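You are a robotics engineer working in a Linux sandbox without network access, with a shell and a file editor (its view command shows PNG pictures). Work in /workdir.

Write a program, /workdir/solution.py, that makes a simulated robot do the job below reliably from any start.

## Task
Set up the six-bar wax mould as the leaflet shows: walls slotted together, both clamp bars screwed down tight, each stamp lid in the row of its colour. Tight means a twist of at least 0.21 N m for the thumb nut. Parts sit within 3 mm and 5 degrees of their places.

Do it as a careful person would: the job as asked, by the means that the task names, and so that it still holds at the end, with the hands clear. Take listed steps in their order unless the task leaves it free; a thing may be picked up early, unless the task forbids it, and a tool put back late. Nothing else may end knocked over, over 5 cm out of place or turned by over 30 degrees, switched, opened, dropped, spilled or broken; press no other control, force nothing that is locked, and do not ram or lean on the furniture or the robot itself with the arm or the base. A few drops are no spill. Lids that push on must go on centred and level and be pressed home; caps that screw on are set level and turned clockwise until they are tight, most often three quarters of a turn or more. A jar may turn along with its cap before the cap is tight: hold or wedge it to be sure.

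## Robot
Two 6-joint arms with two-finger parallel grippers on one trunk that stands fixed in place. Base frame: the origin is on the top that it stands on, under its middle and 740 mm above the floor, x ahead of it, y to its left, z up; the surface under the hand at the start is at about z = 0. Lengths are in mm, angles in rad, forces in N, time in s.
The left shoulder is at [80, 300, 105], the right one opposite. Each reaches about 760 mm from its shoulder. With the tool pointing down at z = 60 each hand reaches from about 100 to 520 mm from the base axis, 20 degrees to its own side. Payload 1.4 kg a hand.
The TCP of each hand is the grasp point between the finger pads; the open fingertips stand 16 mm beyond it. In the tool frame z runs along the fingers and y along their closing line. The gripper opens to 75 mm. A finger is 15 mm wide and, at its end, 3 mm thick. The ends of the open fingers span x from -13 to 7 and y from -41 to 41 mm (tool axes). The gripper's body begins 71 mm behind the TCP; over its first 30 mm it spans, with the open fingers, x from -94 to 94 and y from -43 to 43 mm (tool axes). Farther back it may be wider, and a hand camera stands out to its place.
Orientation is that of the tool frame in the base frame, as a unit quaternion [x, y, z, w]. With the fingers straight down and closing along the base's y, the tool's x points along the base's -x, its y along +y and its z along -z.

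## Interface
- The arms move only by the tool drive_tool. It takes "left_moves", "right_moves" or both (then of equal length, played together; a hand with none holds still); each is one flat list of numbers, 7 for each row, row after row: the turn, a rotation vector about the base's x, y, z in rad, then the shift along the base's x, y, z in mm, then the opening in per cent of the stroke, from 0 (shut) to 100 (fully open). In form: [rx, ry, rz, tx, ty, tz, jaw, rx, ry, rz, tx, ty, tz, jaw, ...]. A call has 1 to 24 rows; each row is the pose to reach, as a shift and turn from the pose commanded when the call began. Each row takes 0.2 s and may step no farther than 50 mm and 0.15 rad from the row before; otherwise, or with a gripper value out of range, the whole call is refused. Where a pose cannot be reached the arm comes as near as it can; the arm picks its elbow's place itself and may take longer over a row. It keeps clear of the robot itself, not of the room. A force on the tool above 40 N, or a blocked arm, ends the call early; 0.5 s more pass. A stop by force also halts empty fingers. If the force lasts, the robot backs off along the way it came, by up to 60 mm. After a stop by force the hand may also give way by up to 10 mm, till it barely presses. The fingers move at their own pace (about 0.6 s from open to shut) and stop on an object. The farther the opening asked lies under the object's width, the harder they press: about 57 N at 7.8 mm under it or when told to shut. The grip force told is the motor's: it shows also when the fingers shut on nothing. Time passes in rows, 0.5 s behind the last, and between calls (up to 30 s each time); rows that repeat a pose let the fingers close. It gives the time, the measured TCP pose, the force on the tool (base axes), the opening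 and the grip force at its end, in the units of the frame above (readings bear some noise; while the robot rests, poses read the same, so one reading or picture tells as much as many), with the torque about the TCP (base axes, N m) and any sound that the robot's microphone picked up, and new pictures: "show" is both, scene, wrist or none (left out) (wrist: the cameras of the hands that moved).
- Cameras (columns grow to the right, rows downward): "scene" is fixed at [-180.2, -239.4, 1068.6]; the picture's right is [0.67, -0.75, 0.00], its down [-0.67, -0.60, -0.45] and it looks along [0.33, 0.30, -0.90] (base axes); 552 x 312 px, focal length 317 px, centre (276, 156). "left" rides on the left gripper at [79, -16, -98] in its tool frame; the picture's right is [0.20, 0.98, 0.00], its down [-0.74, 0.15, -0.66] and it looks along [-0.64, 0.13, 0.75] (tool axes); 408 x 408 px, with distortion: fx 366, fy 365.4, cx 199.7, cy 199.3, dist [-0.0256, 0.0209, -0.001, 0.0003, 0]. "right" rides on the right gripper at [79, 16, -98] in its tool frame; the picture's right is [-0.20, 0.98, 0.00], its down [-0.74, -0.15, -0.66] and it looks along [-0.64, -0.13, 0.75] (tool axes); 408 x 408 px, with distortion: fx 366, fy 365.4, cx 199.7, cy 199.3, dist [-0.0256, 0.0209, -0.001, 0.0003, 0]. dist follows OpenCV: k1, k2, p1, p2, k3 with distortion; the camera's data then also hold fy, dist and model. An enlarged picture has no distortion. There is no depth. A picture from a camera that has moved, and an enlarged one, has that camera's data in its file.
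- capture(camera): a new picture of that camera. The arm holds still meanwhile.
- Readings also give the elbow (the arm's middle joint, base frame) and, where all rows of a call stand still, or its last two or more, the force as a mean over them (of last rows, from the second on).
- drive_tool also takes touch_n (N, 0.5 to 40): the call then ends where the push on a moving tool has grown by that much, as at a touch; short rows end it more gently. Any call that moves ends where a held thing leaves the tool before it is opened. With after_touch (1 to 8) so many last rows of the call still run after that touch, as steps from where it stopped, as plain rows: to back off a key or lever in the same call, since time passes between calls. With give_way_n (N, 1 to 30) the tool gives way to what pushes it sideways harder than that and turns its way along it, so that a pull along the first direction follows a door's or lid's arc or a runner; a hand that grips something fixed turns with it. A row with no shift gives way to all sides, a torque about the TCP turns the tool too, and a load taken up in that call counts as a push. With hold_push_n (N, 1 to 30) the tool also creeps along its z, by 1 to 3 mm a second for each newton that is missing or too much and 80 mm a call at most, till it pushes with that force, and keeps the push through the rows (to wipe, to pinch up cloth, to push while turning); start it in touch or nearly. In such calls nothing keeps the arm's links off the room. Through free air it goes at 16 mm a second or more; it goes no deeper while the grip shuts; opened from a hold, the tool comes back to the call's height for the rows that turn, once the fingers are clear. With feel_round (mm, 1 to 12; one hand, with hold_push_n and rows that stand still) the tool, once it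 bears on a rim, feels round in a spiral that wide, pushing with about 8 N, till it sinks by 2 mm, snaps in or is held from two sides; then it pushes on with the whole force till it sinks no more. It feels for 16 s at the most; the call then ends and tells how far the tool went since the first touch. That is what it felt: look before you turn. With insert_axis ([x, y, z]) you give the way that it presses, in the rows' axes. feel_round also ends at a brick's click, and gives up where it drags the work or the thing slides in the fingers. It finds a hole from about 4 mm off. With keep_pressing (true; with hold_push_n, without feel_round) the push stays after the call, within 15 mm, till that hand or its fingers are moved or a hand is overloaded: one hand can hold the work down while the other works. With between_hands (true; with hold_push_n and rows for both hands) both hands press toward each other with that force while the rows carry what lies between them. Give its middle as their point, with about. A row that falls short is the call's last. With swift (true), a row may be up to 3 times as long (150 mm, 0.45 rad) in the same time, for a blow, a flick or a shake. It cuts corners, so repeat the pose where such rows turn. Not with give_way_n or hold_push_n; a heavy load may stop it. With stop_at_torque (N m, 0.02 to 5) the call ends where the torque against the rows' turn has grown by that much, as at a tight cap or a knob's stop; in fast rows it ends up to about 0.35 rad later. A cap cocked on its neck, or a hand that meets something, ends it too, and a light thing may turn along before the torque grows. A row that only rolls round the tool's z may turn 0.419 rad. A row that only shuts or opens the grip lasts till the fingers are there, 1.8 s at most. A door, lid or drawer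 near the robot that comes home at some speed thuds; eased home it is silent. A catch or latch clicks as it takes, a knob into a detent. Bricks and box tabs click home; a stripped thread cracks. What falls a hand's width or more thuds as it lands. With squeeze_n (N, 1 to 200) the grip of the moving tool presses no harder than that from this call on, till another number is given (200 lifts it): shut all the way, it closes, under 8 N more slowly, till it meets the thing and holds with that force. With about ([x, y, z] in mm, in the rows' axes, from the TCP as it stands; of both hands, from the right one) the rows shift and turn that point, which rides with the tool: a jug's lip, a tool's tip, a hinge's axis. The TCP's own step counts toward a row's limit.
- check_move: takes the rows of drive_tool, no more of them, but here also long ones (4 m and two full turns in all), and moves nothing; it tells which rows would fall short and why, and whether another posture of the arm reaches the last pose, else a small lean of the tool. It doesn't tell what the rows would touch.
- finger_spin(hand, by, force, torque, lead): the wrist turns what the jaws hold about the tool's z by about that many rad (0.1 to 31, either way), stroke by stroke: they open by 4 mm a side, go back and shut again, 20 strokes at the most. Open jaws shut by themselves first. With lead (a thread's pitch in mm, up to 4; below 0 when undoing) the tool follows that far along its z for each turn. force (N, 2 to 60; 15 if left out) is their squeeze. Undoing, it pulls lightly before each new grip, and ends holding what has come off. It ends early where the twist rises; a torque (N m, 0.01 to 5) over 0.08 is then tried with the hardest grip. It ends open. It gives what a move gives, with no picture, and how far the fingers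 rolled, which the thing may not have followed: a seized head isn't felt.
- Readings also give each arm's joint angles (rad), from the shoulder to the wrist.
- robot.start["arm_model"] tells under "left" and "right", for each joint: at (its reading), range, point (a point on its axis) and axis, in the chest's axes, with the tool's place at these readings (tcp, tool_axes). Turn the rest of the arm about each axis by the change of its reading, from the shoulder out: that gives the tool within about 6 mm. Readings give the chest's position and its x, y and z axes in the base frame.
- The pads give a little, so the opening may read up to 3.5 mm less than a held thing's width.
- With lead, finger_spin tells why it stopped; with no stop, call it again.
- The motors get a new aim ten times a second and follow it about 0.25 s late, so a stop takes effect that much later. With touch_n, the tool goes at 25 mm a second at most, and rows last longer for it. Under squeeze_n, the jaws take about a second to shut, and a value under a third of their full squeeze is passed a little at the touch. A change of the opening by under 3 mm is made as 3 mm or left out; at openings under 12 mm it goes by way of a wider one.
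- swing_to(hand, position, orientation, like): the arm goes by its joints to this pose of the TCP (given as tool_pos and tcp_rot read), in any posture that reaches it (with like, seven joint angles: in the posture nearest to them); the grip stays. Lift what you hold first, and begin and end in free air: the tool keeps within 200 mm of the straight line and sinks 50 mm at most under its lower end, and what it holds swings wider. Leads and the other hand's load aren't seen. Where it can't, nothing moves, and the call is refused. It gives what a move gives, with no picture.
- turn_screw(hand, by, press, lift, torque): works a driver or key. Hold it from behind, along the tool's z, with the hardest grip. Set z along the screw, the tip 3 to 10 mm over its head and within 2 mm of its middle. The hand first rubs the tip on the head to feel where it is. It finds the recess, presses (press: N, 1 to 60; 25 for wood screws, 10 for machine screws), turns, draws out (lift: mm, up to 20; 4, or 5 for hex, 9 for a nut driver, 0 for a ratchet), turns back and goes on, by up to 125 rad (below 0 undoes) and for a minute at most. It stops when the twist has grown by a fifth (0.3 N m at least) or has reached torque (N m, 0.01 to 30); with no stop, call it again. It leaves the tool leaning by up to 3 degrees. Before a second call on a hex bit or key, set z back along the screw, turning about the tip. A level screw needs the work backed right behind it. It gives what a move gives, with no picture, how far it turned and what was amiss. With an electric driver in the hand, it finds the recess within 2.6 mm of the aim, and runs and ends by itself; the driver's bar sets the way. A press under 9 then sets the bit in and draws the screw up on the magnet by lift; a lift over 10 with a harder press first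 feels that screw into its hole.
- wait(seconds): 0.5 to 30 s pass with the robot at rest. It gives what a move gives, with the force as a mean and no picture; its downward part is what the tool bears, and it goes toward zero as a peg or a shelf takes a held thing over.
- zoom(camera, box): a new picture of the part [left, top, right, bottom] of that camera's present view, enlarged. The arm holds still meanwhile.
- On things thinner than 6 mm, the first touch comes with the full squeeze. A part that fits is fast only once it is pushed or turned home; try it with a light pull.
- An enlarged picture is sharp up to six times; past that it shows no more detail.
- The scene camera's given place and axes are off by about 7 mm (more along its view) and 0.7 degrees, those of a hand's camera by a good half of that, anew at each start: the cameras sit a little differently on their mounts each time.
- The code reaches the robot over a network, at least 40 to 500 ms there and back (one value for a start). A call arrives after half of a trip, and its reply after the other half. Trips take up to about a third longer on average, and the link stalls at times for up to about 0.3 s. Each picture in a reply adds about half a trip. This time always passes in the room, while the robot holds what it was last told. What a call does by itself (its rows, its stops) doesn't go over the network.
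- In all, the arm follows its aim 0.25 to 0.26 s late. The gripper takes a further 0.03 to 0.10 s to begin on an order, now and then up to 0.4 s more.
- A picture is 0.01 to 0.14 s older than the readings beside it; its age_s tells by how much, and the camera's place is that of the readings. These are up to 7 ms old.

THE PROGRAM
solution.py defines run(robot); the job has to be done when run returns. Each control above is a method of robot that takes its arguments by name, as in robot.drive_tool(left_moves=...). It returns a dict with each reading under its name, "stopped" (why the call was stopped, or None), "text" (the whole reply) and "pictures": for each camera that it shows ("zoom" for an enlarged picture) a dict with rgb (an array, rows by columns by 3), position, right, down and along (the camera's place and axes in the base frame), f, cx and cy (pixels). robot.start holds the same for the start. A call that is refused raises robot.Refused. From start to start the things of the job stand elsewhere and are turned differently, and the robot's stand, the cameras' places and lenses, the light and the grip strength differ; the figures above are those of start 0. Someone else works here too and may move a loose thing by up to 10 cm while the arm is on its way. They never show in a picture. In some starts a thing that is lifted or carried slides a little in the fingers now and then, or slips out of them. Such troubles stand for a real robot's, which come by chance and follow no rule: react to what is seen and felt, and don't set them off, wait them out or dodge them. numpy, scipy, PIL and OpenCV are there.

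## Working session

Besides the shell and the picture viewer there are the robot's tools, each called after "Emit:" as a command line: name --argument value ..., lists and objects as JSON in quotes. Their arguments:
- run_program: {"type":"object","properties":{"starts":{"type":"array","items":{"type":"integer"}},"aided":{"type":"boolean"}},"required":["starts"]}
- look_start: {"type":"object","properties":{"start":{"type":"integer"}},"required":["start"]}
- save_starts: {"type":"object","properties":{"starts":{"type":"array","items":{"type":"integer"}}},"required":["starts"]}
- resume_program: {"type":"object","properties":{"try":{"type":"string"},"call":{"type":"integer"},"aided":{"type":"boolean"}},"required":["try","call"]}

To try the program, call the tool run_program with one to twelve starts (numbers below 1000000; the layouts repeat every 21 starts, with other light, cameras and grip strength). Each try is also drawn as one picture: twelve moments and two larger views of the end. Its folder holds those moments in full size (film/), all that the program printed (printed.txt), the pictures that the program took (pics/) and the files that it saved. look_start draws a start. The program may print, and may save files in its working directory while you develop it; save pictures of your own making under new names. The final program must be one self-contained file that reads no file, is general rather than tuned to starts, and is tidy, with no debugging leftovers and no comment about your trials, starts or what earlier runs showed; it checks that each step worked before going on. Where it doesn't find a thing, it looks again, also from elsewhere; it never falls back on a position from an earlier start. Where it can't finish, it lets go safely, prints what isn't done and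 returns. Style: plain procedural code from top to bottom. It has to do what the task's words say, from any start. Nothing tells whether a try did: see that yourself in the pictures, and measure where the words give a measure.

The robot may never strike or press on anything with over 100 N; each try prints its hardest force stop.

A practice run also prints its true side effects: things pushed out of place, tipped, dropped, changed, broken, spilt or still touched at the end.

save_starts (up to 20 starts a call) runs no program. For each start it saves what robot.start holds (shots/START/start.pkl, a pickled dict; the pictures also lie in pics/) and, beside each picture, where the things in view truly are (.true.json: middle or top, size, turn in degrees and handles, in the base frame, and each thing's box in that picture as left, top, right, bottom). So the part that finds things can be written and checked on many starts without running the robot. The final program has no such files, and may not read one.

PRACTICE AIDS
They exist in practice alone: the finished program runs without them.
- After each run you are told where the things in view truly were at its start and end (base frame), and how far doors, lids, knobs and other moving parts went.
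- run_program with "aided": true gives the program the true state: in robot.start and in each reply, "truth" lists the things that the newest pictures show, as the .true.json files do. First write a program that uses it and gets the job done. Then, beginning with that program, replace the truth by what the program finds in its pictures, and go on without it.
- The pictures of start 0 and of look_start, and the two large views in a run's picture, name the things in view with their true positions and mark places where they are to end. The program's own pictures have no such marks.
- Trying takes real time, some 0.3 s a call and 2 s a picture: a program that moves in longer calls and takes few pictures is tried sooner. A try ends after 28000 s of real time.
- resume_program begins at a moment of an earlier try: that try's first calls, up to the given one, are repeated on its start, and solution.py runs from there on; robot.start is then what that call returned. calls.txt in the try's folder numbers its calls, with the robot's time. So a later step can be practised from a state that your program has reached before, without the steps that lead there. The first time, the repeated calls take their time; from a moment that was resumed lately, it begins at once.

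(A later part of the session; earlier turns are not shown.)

```bash
cd /workdir; wc -l src/*; cat src/a_geom.py src/b_fit.py
```

```text
   81 src/a_geom.py
  178 src/b_fit.py
  149 src/c_models.py
   68 src/d_kin.py
  132 src/e_room.py
  227 src/f_move.py
   97 src/g_sight.py
  126 src/h_spot.py
  164 src/i_survey.py
  167 src/j_plan.py
  151 src/k_pick.py
  184 src/l_place.py
  109 src/m_main.py
 1833 total
"""Sets up the six-bar wax mould: walls, clamp bars, thumb nuts, stamp lids.

Every part is found by fitting a model of its edges to the pictures. A held part and the mould
are fitted in the same picture of the hand's camera, and the hand is moved by their difference.
Lengths are in mm; a pose is a 4 x 4 matrix in the base frame.
"""
from functools import cache
from itertools import chain, islice, product

import cv2
import numpy as np
from scipy.linalg import block_diag
from scipy.ndimage import gaussian_filter1d
from scipy.optimize import linear_sum_assignment
from scipy.spatial import ConvexHull
from scipy.spatial.transform import Rotation

DEG = np.pi / 180
UP = np.array([0.0, 0.0, 1.0])


# ---------------------------------------------------------------- poses

def pose(shift=(0, 0, 0), turn=(0, 0, 0)):
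    T = np.eye(4)
    T[:3, :3] = Rotation.from_rotvec(turn).as_matrix()
    T[:3, 3] = shift
    return T


def flat(x, y, z=0.0, yaw=0.0):
    return pose((x, y, z), (0, 0, yaw))


def inverse(T):
    S = np.eye(4)
    S[:3, :3] = T[:3, :3].T
    S[:3, 3] = -T[:3, :3].T @ T[:3, 3]
    return S


def carry(T, points):
    return np.asarray(points, float) @ T[:3, :3].T + T[:3, 3]


def nudge(T, twist):
    """Shifts T and turns it about its own origin, both in base axes."""
    S = pose(T[:3, 3] + twist[:3], twist[3:])
    S[:3, :3] = S[:3, :3] @ T[:3, :3]
    return S


def gap(A, B):
    """The twist that takes A to B."""
    turn = Rotation.from_matrix(B[:3, :3] @ A[:3, :3].T).as_rotvec()
    return np.concatenate([B[:3, 3] - A[:3, 3], turn])


def raised(T, height):
    return pose((0, 0, height)) @ T


def yaw_of(T):
    return np.arctan2(T[1, 0], T[0, 0])


def levelled(T, z):
    return flat(T[0, 3], T[1, 3], z, yaw_of(T))


def wrap(angle, period=2 * np.pi):
    return (angle + period / 2) % period - period / 2


def doubt(T, about, shift, turn):
    """The twists of T that one sigma of shift (mm) and turn (degrees) of the frame `about` give."""
    axes = about[:3, :3]
    turns = axes * (np.asarray(turn, float) * DEG)
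    swing = np.cross(turns.T, T[:3, 3] - about[:3, 3]).T
    return np.block([[axes * np.asarray(shift, float), swing], [np.zeros((3, 3)), turns]])


# ---------------------------------------------------------------- fitting a model to pictures

def make_view(picture, camera):
    """A picture without distortion, with the pose of its camera."""
    rgb = np.ascontiguousarray(picture["rgb"], dtype=np.uint8)
    f, centre = picture["f"], np.array([picture["cx"], picture["cy"]]) - 0.5
    if picture.get("dist") is not None:
        lens = np.array([[f, 0, centre[0]], [0, picture.get("fy", f), centre[1]], [0, 0, 1]])
        ideal = np.array([[f, 0, centre[0]], [0, f, centre[1]], [0, 0, 1]])
        maps = cv2.initUndistortRectifyMap(lens, np.asarray(picture["dist"], float), None, ideal,
                                           rgb.shape[1::-1], cv2.CV_32FC1)
        rgb = cv2.remap(rgb, *maps, cv2.INTER_CUBIC, borderMode=cv2.BORDER_REPLICATE)
    return {"rgb": rgb, "f": f, "centre": centre, "T": camera, "size": np.array(rgb.shape[1::-1]), "blind": []}


def given_pose(picture):
    T = np.eye(4)
    axes = np.column_stack([picture["right"], picture["down"], picture["along"]])
    T[:3, :3] = Rotation.from_matrix(axes).as_matrix()
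    T[:3, 3] = picture["position"]
    return T


def project(view, points):
    local = carry(inverse(view["T"]), points)
    return local[..., :2] / np.maximum(local[..., 2:], 1e-3) * view["f"] + view["centre"]


def on_level(view, pixels, z):
    """Where the rays through these pixels meet the level z."""
    plane = (np.asarray(pixels, float) - view["centre"]) / view["f"]
    rays = np.concatenate([plane, np.ones_like(plane[..., :1])], -1) @ view["T"][:3, :3].T
    eye = view["T"][:3, 3]
    return eye + rays * (z - eye[2]) / np.minimum(rays[..., 2:], -1e-3)


def hidden(eye, points, bodies):
    """Which points lie behind one of the bodies, each a (model, pose)."""
    behind = np.zeros(len(points), bool)
    for model, T in bodies:
        back = inverse(T)
        start = carry(back, eye)
        rays = carry(back, points) - start
        for planes in model["solids"]:
            depth = -(planes[:, :3] @ start + planes[:, 3])
            rate = rays @ planes[:, :3].T
            cut = depth / np.where(np.abs(rate) < 1e-9, 1e-9, rate)
            enters = np.where(rate < -1e-9, cut, 0).max(1, initial=0)
            leaves = np.where(rate > -1e-9, cut, 1).min(1, initial=1)
            behind |= enters < leaves
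    return behind


def in_sight(view, points, bodies, border=3):
    pixels = project(view, points)
    seen = ((pixels > border) & (pixels < view["size"] - 1 - border)).all(1)
    seen &= carry(inverse(view["T"]), points)[:, 2] > 20
    seen[seen] = ~hidden(view["T"][:3, 3], points[seen], bodies + view["blind"])
    return seen


def edge_points(view, model, T, others, spacing):
    """Points on the edges that the view shows, about `spacing` pixels apart."""
    points, along = carry(T, model["points"]), model["along"] @ T[:3, :3].T
    sight = carry(inverse(T), view["T"][:3, 3]) - model["points"]
    facing = np.einsum("nij,nj->ni", model["faces"], sight) > 0
    shown = np.where(model["round"], facing[:, 0] != facing[:, 1], facing.any(1))
    stride = project(view, points + along) - project(view, points)
    length = np.linalg.norm(stride, axis=1) + 1e-9
    count = np.floor(np.cumsum(np.minimum(length / spacing, 1) * shown) + 1e-6)
    index = np.flatnonzero(np.diff(count, prepend=0) > 0)
    index = index[in_sight(view, points[index], [(model, T)] + others)]
    return index, points[index], stride[index] / length[index, None]


def edge_search(view, model, T, others, reach, spacing):
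    """For each edge point: the picture's edges across it, and how a twist of T moves it."""
    index, points, along = edge_points(view, model, T, others, spacing)
    steps = np.arange(-reach - 2, reach + 3, dtype=float)
    if not len(index):
        return np.zeros((0, 6)), np.zeros((0, len(steps) - 4)), np.zeros((0, len(steps) - 4)), index
    across = np.column_stack([-along[:, 1], along[:, 0]])
    lines = project(view, points)[:, None] + across[:, None] * steps[:, None]
    smooth, tone = cv2.GaussianBlur(view["rgb"].astype(np.float32), (0, 0), 0.6), 0
    for side in (-2, -1, 0, 1, 2):
        grid = (lines + side * along[:, None]).astype(np.float32)
        tone = tone + cv2.remap(smooth, grid, None, cv2.INTER_LINEAR, borderMode=cv2.BORDER_REPLICATE) / 5
    rise = (tone[:, 2:] - tone[:, :-2]) / 2
    slope, contrast = np.linalg.norm(rise, axis=2), np.linalg.norm(40 * rise / (tone[:, 1:-1] + 25), axis=2)
    before, here, after = slope[:, :-2], slope[:, 1:-1], slope[:, 2:]
    floor = 2 * np.quantile(contrast, 0.3) + 0.15
    strength = np.maximum(contrast[:, 1:-1] - floor, 0) * ((here >= before) & (here > after))
    strength = strength / (strength + floor + 0.8)
    place = steps[2:-2] + np.clip(0.5 * (after - before) / np.maximum(2 * here - before - after, 1e-6), -0.5, 0.5)
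    local = carry(inverse(view["T"]), points)
    lean = -(across * local[:, :2]).sum(1) / local[:, 2]
    pull = np.column_stack([across, lean]) * view["f"] / local[:, 2:] @ view["T"][:3, :3].T
    return np.hstack([pull, np.cross(points - T[:3, 3], pull)]), place, strength, index


def say_of(moves):
    """Weights that give the few edges across a long part a say beside the many along it."""
    leverage = np.einsum("ni,ni->n", moves @ np.linalg.inv(moves.T @ moves + 30 * np.eye(6)), moves) ** 0.6
    return leverage / leverage.sum()


def agreement(moves, strength, steps, blur):
    """For each of the steps, how well the moved edges meet the picture's."""
    reach = strength.shape[1] // 2
    field = np.pad(np.minimum(gaussian_filter1d(strength, blur, axis=1) * blur * 2.5, 0.8), ((0, 0), (1, 1)))
    at = np.clip(np.rint(steps @ moves.T) + reach + 1, 0, 2 * reach + 2).astype(int)
    return field[np.arange(len(moves)), at] @ say_of(moves)


def best_guess(moves, strength, start):
    """Searches all that the doubt allows for the pose whose edges meet most of the picture's."""
    random = np.random.default_rng(0)
    pool = np.vstack([start, 1.3 * random.standard_normal((1500, 6))])
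    scatter = np.sqrt((moves ** 2).sum(1).mean())
    stiffness, ways = np.linalg.eigh(moves.T @ moves / len(moves))
    for blur in np.geomspace(max(scatter / 3, 1.5), 1.0, 6):
        score = agreement(moves, strength, pool - start, blur) - 0.004 * (pool ** 2).sum(1)
        best = pool[np.argsort(-score)[:30]]
        stride = np.minimum(0.6 * blur / np.sqrt(np.maximum(stiffness, 1e-9)), 0.5)
        jumps = (random.standard_normal((600, 6)) * random.uniform(0.2, 1, (600, 1)) * stride) @ ways.T
        pool = np.vstack([best, np.repeat(best, 20, axis=0) + jumps])
    return best[0]


def best_slide(moves, strength, start, ways):
    """Searches along each of the ways, in which a long part slides without its long edges moving."""
    steps = np.vstack([np.outer(np.linspace(-5, 5, 301), way / np.linalg.norm(way)) for way in ways.T])
    score = agreement(moves, strength, steps, 1.0) - 0.002 * ((start + steps) ** 2).sum(1)
    return start + steps[np.argmax(score)]


def polish(moves, place, strength, start, widths):
    """Least squares on the nearest edges. Returns the result, its information and each point's weight."""
    z = start
    for width in np.repeat(widths, 3):
        miss = place - (moves @ (z - start))[:, None]
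        share = strength * np.exp(-0.5 * (miss / width) ** 2)
        share /= share.sum(1, keepdims=True) + 0.08
        weight = share.sum(1)
        sure = np.eye(6) + 0.7 * (moves.T * weight) @ moves
        z = z + np.linalg.solve(sure, 0.7 * moves.T @ (share * miss).sum(1) - z)
    return z, sure, weight


def fit(views, model, guess, doubts, others=()):
    """The model's pose in views of one camera. Returns it with its scatter, and the share of edges that it meets:
    of all, and of those that lie across its x or y."""
    spread, ways = np.linalg.eigh(doubts @ doubts.T + 1e-12 * np.eye(6))
    basis, z = ways * np.sqrt(np.abs(spread)), np.zeros(6)
    moves = edge_search(views[0], model, guess, list(others), 1, 10)[0] @ basis
    wide = int(np.clip(3 * np.quantile(np.linalg.norm(moves, axis=1), 0.8), 6, 70)) if len(moves) else 6
    stages = (("search", wide), ("search", max(wide // 3, 6)), ("rough", 6), ("slide", wide), ("rough", 6),
              ("near", 6), ("fine", 6))
    for stage, reach in stages:
        T = nudge(guess, basis @ z)
        used = views if stage in ("near", "fine") else views[:1]
        found = [edge_search(view, model, T, list(others), reach, 7 if stage == "search" else 5) for view in used]
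        moves, place, strength = (np.vstack([part[k] for part in found]) for k in range(3))
        slides, moves = (moves[:, :3] @ T[:3, :2]) ** 2, moves @ basis
        if len(moves) < 8:
            return {"T": guess, "met": 0.0, "across": 0.0, "count": 0, "cov": basis @ basis.T, "off": 0.0}
        if stage == "search":
            z = best_guess(moves, strength, z)
        elif stage == "slide":
            z = best_slide(moves, strength, z, np.linalg.solve(basis, np.vstack([T[:3, :2], np.zeros((3, 2))])))
        else:
            widths = {"rough": (2, 1.5, 1.2), "near": (2.5, 1.8, 1.3, 1), "fine": (1, 0.8, 0.8)}[stage]
            z, sure, weight = polish(moves, place, strength, z, widths)
    met = weight > 0.5
    return {"T": nudge(guess, basis @ z), "met": met @ say_of(moves), "across": (met @ slides / slides.sum(0)).min(),
            "count": len(moves), "cov": basis @ np.linalg.inv(sure) @ basis.T, "off": float(np.linalg.norm(z))}
```

```bash
cd /workdir; cat src/c_models.py src/d_kin.py src/e_room.py
```

```text
# ---------------------------------------------------------------- models of the parts

def edge(start, end, face_a=UP, face_b=UP, rounded=False):
    """Sample points of one edge, with the normals of the two faces that meet there."""
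    start, end = np.array(start, float), np.array(end, float)
    length = np.linalg.norm(end - start)
    margin = 0.7 if length > 4 else 0.0
    count = max(int(length / 0.7), 1)
    step = (end - start) * (1 - 2 * margin / length) / count
    points = start + (end - start) * margin / length + step * (np.arange(count)[:, None] + 0.5)
    return {"points": points, "along": np.tile(step, (count, 1)), "round": np.full(count, rounded),
            "faces": np.tile(np.array([face_a, face_b], float), (count, 1, 1)), "solids": []}


def solid(corners, shrink=0.25):
    """A convex piece that hides what lies behind it."""
    planes = np.unique(ConvexHull(corners).equations.round(5), axis=0) + [0, 0, 0, shrink]
    return {"points": np.zeros((0, 3)), "along": np.zeros((0, 3)), "round": np.zeros(0, bool),
            "faces": np.zeros((0, 2, 3)), "solids": [planes]}


def corners_of(xs, ys, zs):
    return np.array([(x, y, z) for x in xs for y in ys for z in zs], float)


def block(xs, ys, zs):
    return solid(corners_of(xs, ys, zs))


def join(pieces):
    model = {key: np.concatenate([piece[key] for piece in pieces]) for key in ("points", "along", "round", "faces")}
    model["solids"] = [planes for piece in pieces for planes in piece["solids"]]
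    return model


def placed(model, T):
    turn = T[:3, :3].T
    solids = [np.column_stack([p[:, :3] @ turn, p[:, 3] - p[:, :3] @ turn @ T[:3, 3]]) for p in model["solids"]]
    return {"points": carry(T, model["points"]), "along": model["along"] @ turn, "round": model["round"],
            "faces": model["faces"] @ turn, "solids": solids}


def prism(outline, low, high, rounded=False, rims=(True, True), sides=True):
    """The edges of an upright prism on an anticlockwise outline; a clockwise one makes a hole."""
    outline = np.array(outline, float)
    ahead = np.roll(outline, -1, axis=0)
    normals = np.cross(np.pad(ahead - outline, ((0, 0), (0, 1))), UP)
    pieces = []
    for z, cap, wanted in zip((low, high), (-UP, UP), rims):
        if wanted:
            pieces += [edge([*a, z], [*b, z], normal, cap) for a, b, normal in zip(outline, ahead, normals)]
    if sides:
        pieces += [edge([*a, low], [*a, high], normals[k - 1], normals[k], rounded) for k, a in enumerate(outline)]
    return join(pieces)


def oblong(half_x, half_y, x=0.0, y=0.0):
    return np.array([(-1, -1), (1, -1), (1, 1), (-1, 1)]) * [half_x, half_y] + [x, y]


def circle(radius, x=0.0, y=0.0, count=40):
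    angles = np.arange(count) * 2 * np.pi / count
    return np.column_stack([x + radius * np.cos(angles), y + radius * np.sin(angles)])


def drawn(outline, z):
    """An outline on a level face."""
    return join([edge([*a, z], [*b, z]) for a, b in zip(outline, np.roll(outline, -1, axis=0))])


def peg(radius, low, high, x=0.0, y=0.0, rims=(True, True)):
    body = [(*point, z) for point in circle(radius, x, y, 10) for z in (low, high)]
    return join([prism(circle(radius, x, y), low, high, True, rims), solid(body)])


PLATE_TOP, GROOVE_FLOOR, WALL_TOP, STUD_TOP = 16.0, 10.0, 44.0, 64.0
BAR_SEAT, NUT_SEAT, LID_SEAT = 38.0, 50.0, 38.0
GROOVES, NOTCHES, STUDS = (-63.0, 0.0, 63.0), (-135.0, -45.0, 45.0, 135.0), (-78.0, 78.0)
ROWS, LABEL_X = (-90.0, 0.0, 90.0), -100.3


def plate_model():
    half_x, half_y, slot_x, slot_y = 109.5, 164.7, 4.4, 151.4
    pieces = [prism(oblong(half_x, half_y), 0, PLATE_TOP)]
    for x in GROOVES:
        slot = oblong(slot_x, slot_y, x)
        pieces += [prism(slot[::-1], GROOVE_FLOOR, PLATE_TOP, rims=(False, True), sides=False), drawn(slot, GROOVE_FLOOR)]
    banks = [-half_x] + [x + side for x in GROOVES for side in (-slot_x, slot_x)] + [half_x]
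    pieces += [block(banks[k:k + 2], (-half_y, half_y), (0, PLATE_TOP)) for k in (0, 2, 4, 6)]
    pieces += [block((-half_x, half_x), (s * slot_y, s * half_y), (0, PLATE_TOP)) for s in (-1, 1)]
    pieces += [drawn(oblong(7.6, 34.9, LABEL_X, y), PLATE_TOP) for y in ROWS]
    pieces += [peg(3.8, PLATE_TOP, STUD_TOP - 0.5, x, 0, (False, True)) for x in STUDS]
    pieces += [peg(4.8, PLATE_TOP, PLATE_TOP + 1.5, x, y, (False, True)) for x, y in oblong(99, 155)]
    return join(pieces)


def notched(notches):
    """Corners of a wall's notches as (place along the wall, depth)."""
    return [(x + side, depth) for x in notches
            for side, depth in ((-6.4, 0), (-4.4, 2.5), (-4.4, 14.5), (4.4, 14.5), (4.4, 2.5), (6.4, 0))]


def wall_model(outline, blocks):
    edges = placed(prism(outline, -4, 4), pose(turn=(np.pi / 2, 0, 0)))
    return join([edges] + [block(xs, (-4, 4), zs) for xs, zs in blocks])


def long_wall_model():
    outline = [(-151, 0), (151, 0), (151, 34)] + [(x, 34 - d) for x, d in notched(NOTCHES)[::-1]] + [(-151, 34)]
    teeth = [-151] + [x + side for x in NOTCHES for side in (-4.4, 4.4)] + [151]
    model = wall_model(outline, [((-151, 151), (0, 19.5))])
    tops = [np.vstack([corners_of((a, b), (-4, 4), (19, 31.5)), corners_of((a + 2, b - 2), (-4, 4), (34,))])
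            for a, b in zip(teeth[::2], teeth[1::2])]
    return join([model] + [solid(top) for top in tops])


def short_wall_model():
    outline = [(-89, 0)] + notched(GROOVES) + [(89, 0), (89, 22), (67.4, 22), (67.4, 28), (-67.4, 28), (-67.4, 22), (-89, 22)]
    teeth = [-89] + [x + side for x in GROOVES for side in (-4.4, 4.4)] + [89]
    model = wall_model(outline, [((-89, 89), (14.5, 22)), ((-67.4, 67.4), (21, 28))])
    feet = [np.vstack([corners_of((a, b), (-4, 4), (2.5, 15)), corners_of((a + 2, b - 2), (-4, 4), (0,))])
            for a, b in zip(teeth[::2], teeth[1::2])]
    return join([model] + [solid(foot) for foot in feet])


def bar_model():
    """Only its outline shows, and a side that is seen at a grazing angle mirrors the background."""
    edges = prism(oblong(147, 9.95), 0, 12)
    edges["round"][:] = True
    edges["faces"][..., 2] -= 0.22 * np.linalg.norm(edges["faces"][..., :2], axis=2)
    return join([edges, drawn(circle(5.0), 12), block((-147, 147), (-10, 10), (0, 12))])


def nut_model():
    head = prism(circle(13.6), 6.2, 16, True)
    chamfer = head["faces"][:, 1, 2] > 0.5
    head["faces"][chamfer, 1] = head["faces"][chamfer, 0] / np.linalg.norm(head["faces"][chamfer, 0], axis=1, keepdims=True) + UP
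    body = solid([(*point, z) for point in circle(13.6, count=10) for z in (5, 16)])
    return join([head, body, drawn(circle(12.6), 17), drawn(circle(4.5), 16.2)])


def lid_model():
    return join([prism(oblong(43.5, 30), 6, 10), block((-43.5, 43.5), (-30, 30), (6, 10)), peg(9, 10, 31.5)])


MODELS = {"plate": plate_model(), "long wall": long_wall_model(), "short wall": short_wall_model(),
          "bar": bar_model(), "nut": nut_model(), "lid": lid_model()}



# ---------------------------------------------------------------- the arms' geometry

HANDS = ("left", "right")
SIDE = {"left": 1.0, "right": -1.0}
UPPER_ARM, FOREARM, CRANK, WRIST, OFFSET, HAND = 264.0, 252.24, 0.2402, 74.0, 44.0, 166.3
LOWEST = np.array([-2.5, -1.45, 0.10, -1.46, -1.45, -1.98])
HIGHEST = np.array([2.5, 2.0, 2.95, 1.46, 1.45, 1.98])
TUCKED = np.array([0.0, -0.1, 1.5, 1.3, 0.0, 0.0])
DOWN = np.diag([-1.0, 1.0, -1.0, 1.0])


def foot(hand):
    return np.array([60.0, 300.0 * SIDE[hand], 105.0])


def links(hand, q):
    """Shoulder, elbow and the two wrist points, and the tool's pose, at these joint angles."""
    out, across = np.array([np.cos(q[0]), np.sin(q[0]), 0]), np.array([-np.sin(q[0]), np.cos(q[0]), 0])
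    slope, lean = np.pi / 2 + CRANK - q[1] - q[2], np.pi - q[1] - q[2] - q[3]
    shoulder = foot(hand) + 20 * out
    elbow = shoulder + UPPER_ARM * (np.sin(q[1]) * out + np.cos(q[1]) * UP)
    wrist = elbow + FOREARM * (np.cos(slope) * out + np.sin(slope) * UP)
    down, ahead = np.sin(lean) * out - np.cos(lean) * UP, np.cos(lean) * out + np.sin(lean) * UP
    knuckle = wrist + WRIST * down
    z = np.cos(q[4]) * down + np.sin(q[4]) * across
    aside = np.cos(q[4]) * across - np.sin(q[4]) * down
    x = -np.cos(q[5]) * ahead - np.sin(q[5]) * aside
    T = np.eye(4)
    T[:3] = np.array([x, np.cos(q[5]) * aside - np.sin(q[5]) * ahead, z, knuckle + OFFSET * x + HAND * z]).T
    return np.array([shoulder, elbow, wrist, knuckle]), T


def tool_at(hand, q):
    return links(hand, q)[1]


def joints_for(hand, T):
    """The joint angles for a tool pose, and the length by which the arm could stretch farther."""
    x, z = T[:3, 0], T[:3, 2]
    knuckle = T[:3, 3] - OFFSET * x - HAND * z - foot(hand)
    swing = np.arctan2(knuckle[1], knuckle[0])
    out, across = np.array([np.cos(swing), np.sin(swing), 0]), np.array([-np.sin(swing), np.cos(swing), 0])
    lean, side = np.arctan2(z @ out, -z[2]), np.arcsin(np.clip(z @ across, -1, 1))
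    far, high = knuckle @ out - WRIST * np.sin(lean) - 20, knuckle[2] + WRIST * np.cos(lean)
    span = np.hypot(far, high)
    rise = np.arctan2(high, far) + np.arccos(np.clip((UPPER_ARM ** 2 + span ** 2 - FOREARM ** 2) / (2 * UPPER_ARM * span), -1, 1))
    slope = np.arctan2(high - UPPER_ARM * np.sin(rise), far - UPPER_ARM * np.cos(rise))
    down, ahead = np.sin(lean) * out - np.cos(lean) * UP, np.cos(lean) * out + np.sin(lean) * UP
    roll = np.arctan2(-x @ (np.cos(side) * across - np.sin(side) * down), -x @ ahead)
    q = np.array([swing, np.pi / 2 - rise, CRANK + rise - slope, np.pi / 2 - CRANK + slope - lean, side, roll])
    return q, UPPER_ARM + FOREARM - span


def joints_read(hand, angles):
    s = SIDE[hand]
    return np.array([-s * angles[0], angles[1], angles[3], angles[4], s * (angles[5] - np.pi / 2), s * angles[6]])


def attitude(heading, tilt=0.0, bank=0.0):
    """The tool pointing down, with its fingers leaning by tilt toward the heading and by bank across it."""
    return pose(turn=(0, 0, heading)) @ pose(turn=(bank, 0, 0)) @ pose(turn=(0, -tilt, 0)) @ DOWN


def jacobian(hand, q):
    T = tool_at(hand, q)
    return np.column_stack([gap(T, tool_at(hand, q + step)) / 1e-5 for step in np.eye(6) * 1e-5])


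# ---------------------------------------------------------------- shapes, for keeping clear

FINGER_Z = np.array([-58.0, -30.0, -12.4, 16.0])
FINGER_FAR, FINGER_NEAR = np.array([-67.0, -44.0, -29.5, -7.0]), np.array([11.0, 8.0, 7.2, 6.3])
FINGER_BACK = np.array([28.0, 14.0, 7.3, 2.9])


def finger_outline():
    """What the hand's camera shows of the fully open fingers."""
    line = np.array([(-50.4, 39.4, -38), (-7.3, 37.5, 14.6), (5.7, 37.5, 15.9), (6.35, 40.3, 15.9),
                     (7.15, 44.8, -12.35), (7.9, 51.4, -30)])
    return join([edge(a * flip, b * flip, -UP, -UP) for flip in ([1, 1, 1], [1, -1, 1]) for a, b in zip(line, line[1:])])


def finger_points(opening, heights, grown=0.0, apart=100.0):
    points = []
    for z in heights:
        far, near, back = (np.interp(z, FINGER_Z, side) for side in (FINGER_FAR, FINGER_NEAR, FINGER_BACK))
        for x in np.linspace(far - grown, near + grown, 2 + int((near - far) / apart)):
            points += [(x, opening / 2 - grown, z), (x, opening / 2 + back + grown, z)]
    return np.array(points)


@cache
def hand_screen(opening):
    """What the hand hides from its own camera."""
    pieces = [solid(finger_points(opening, heights, 1.2) * [1, side, 1])
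              for side in (1, -1) for heights in ((17.2, -12.4), (-12, -30), (-29.6, -58))]
    return join(pieces + [block((-94, 14), (-60, 60), (-110, -57))])


@cache
def hand_points(opening):
    carriage = corners_of((-84, -45, 10), (opening / 2, opening / 2 + 26), (-57, -76))
    finger = np.vstack([finger_points(opening, (16, 10, 4, -3, -12, -21, -30, -44), apart=7), carriage])
    body = corners_of((-94, -60, -25, 8), (-46, 0, 46), (-71, -100))
    camera = [(x, y, z) for x, z in ((92, -85), (105, -102), (82, -122), (45, -115)) for y in (-30, 0, 30)]
    return np.vstack([finger, finger * [1, -1, 1], body, camera])


def box(T, xs, ys, zs):
    low, high = np.array([xs, ys, zs], float).T
    return T @ pose((low + high) / 2), (high - low) / 2


def rod(start, end, radius):
    way = np.subtract(end, start)
    turn = Rotation.align_vectors([way], [UP])[0].as_rotvec()
    return box(pose(start, turn), (-radius, radius), (-radius, radius), (-radius / 2, np.linalg.norm(way) + radius / 2))


BOXES = {
    "plate": [((-109.5, 109.5), (-164.7, 164.7), (0, PLATE_TOP))] + [((x - 4, x + 4), (-4, 4), (0, STUD_TOP)) for x in STUDS],
    "rack": [((-186, 138), (188, 446), (0, 9))],
    "leaflet": [((0, 130), (-208, 208), (0, 306))],
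    "room": [((400, 900), (-2000, 2000), (0, 2000)), ((-2000, 2000), (740, 1200), (0, 2000))],
    "long wall": [((-151, 151), (-4, 4), (0, 34))],
    "short wall": [((-89, 89), (-4, 4), (0, 22)), ((-67.4, 67.4), (-4, 4), (0, 28))],
    "bar": [((-147, 147), (-10, 10), (0, 12))],
    "nut": [((-12, 12), (-12, 12), (0, 17))],
    "lid": [((-43.5, 43.5), (-30, 30), (0, 10)), ((-9, 9), (-9, 9), (0, 32))],
}
BENCH = box(np.eye(4), (-2000, 2000), (-2000, 2000), (-500, 0))
TRUNK = [box(np.eye(4), (-48, 42), (-45, 45), (0, 85)), rod((0, 0, 85), (-158, 0, 548), 28)]
TRUNK += [box(pose(foot(hand)), (-42, 42), (-side, side), (-105, top))
          for hand in HANDS for side, top in ((44, 55), (65, -55), (85, -75), (102, -95))]


@cache
def part_points(kind):
    sides = [[np.linspace(a, b, 2 + int((b - a) / 25)) for a, b in size] for size in BOXES[kind]]
    return np.vstack([corners_of(*side) for side in sides])


def distances(points, boxes):
    """From each point to the nearest box; below zero inside."""
    frames, halves = np.array([T for T, _ in boxes]), np.array([half for _, half in boxes])
    beyond = np.abs((points - frames[:, None, :3, 3]) @ frames[:, :3, :3]) - halves[:, None]
    return (np.linalg.norm(np.maximum(beyond, 0), axis=2) + np.minimum(beyond.max(2), 0)).min(0)


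def body_of(arm, q):
    """Where the arm's joints and its tool truly are at the joint readings q."""
    bends, tool = links(arm["hand"], q + arm["error"][:6])
    return carry(arm["base"], bends), arm["base"] @ tool @ arm["tip"]


def other_arm(job, arm):
    return job["arms"][1 - HANDS.index(arm["hand"])]


def parked(arm):
    return TUCKED + [1.1 * SIDE[arm["hand"]], 0, 0, 0, 0, 0]


def boxes_of(things):
    return [box(thing["T"], *size) for thing in things for size in BOXES[thing["kind"]]]


def robot_boxes(job, arm):
    """The trunk, and the other arm where it is parked."""
    other = other_arm(job, arm)
    bends, tool = body_of(other, parked(other))
    return TRUNK + [rod(a, b, 45) for a, b in zip(bends, bends[1:])] + [box(tool, (-94, 105), (-70, 70), (-170, 16))]


def clutter(job, arm, leave_out=None):
    things = [thing for thing in job["things"] if thing is not leave_out and thing is not arm["held"]]
    return [BENCH] + boxes_of(things + job["fixtures"])


def obstacles(job, arm):
    return clutter(job, arm) + robot_boxes(job, arm)


def gaps_at(arm, q, boxes, opening=75, load=None):
    """The gaps from the boxes to the hand with its load (tool frame) and to the arm, and from the hand to the upper arm."""
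    bends, tool = body_of(arm, q)
    points = hand_points(round(opening))
    points = carry(tool, points if load is None else np.vstack([points, load]))
    spine = np.vstack([np.linspace(bends[1], bends[2], 7), np.linspace(bends[3], carry(tool, (-OFFSET, 0, -110)), 3)])
    upper = bends[1] - bends[0]
    along = np.clip((points - bends[0]) @ upper / UPPER_ARM ** 2, 0, 1)
    own = np.linalg.norm(points - bends[0] - np.outer(along, upper), axis=1).min() - 55
    gaps = distances(np.vstack([points, spine]), boxes)
    return np.array([gaps[:len(points)].min(), gaps[len(points):].min() - 45, own])


def room_at(arm, q, boxes, opening=75, load=None):
    return gaps_at(arm, q, boxes, opening, load).min()
```

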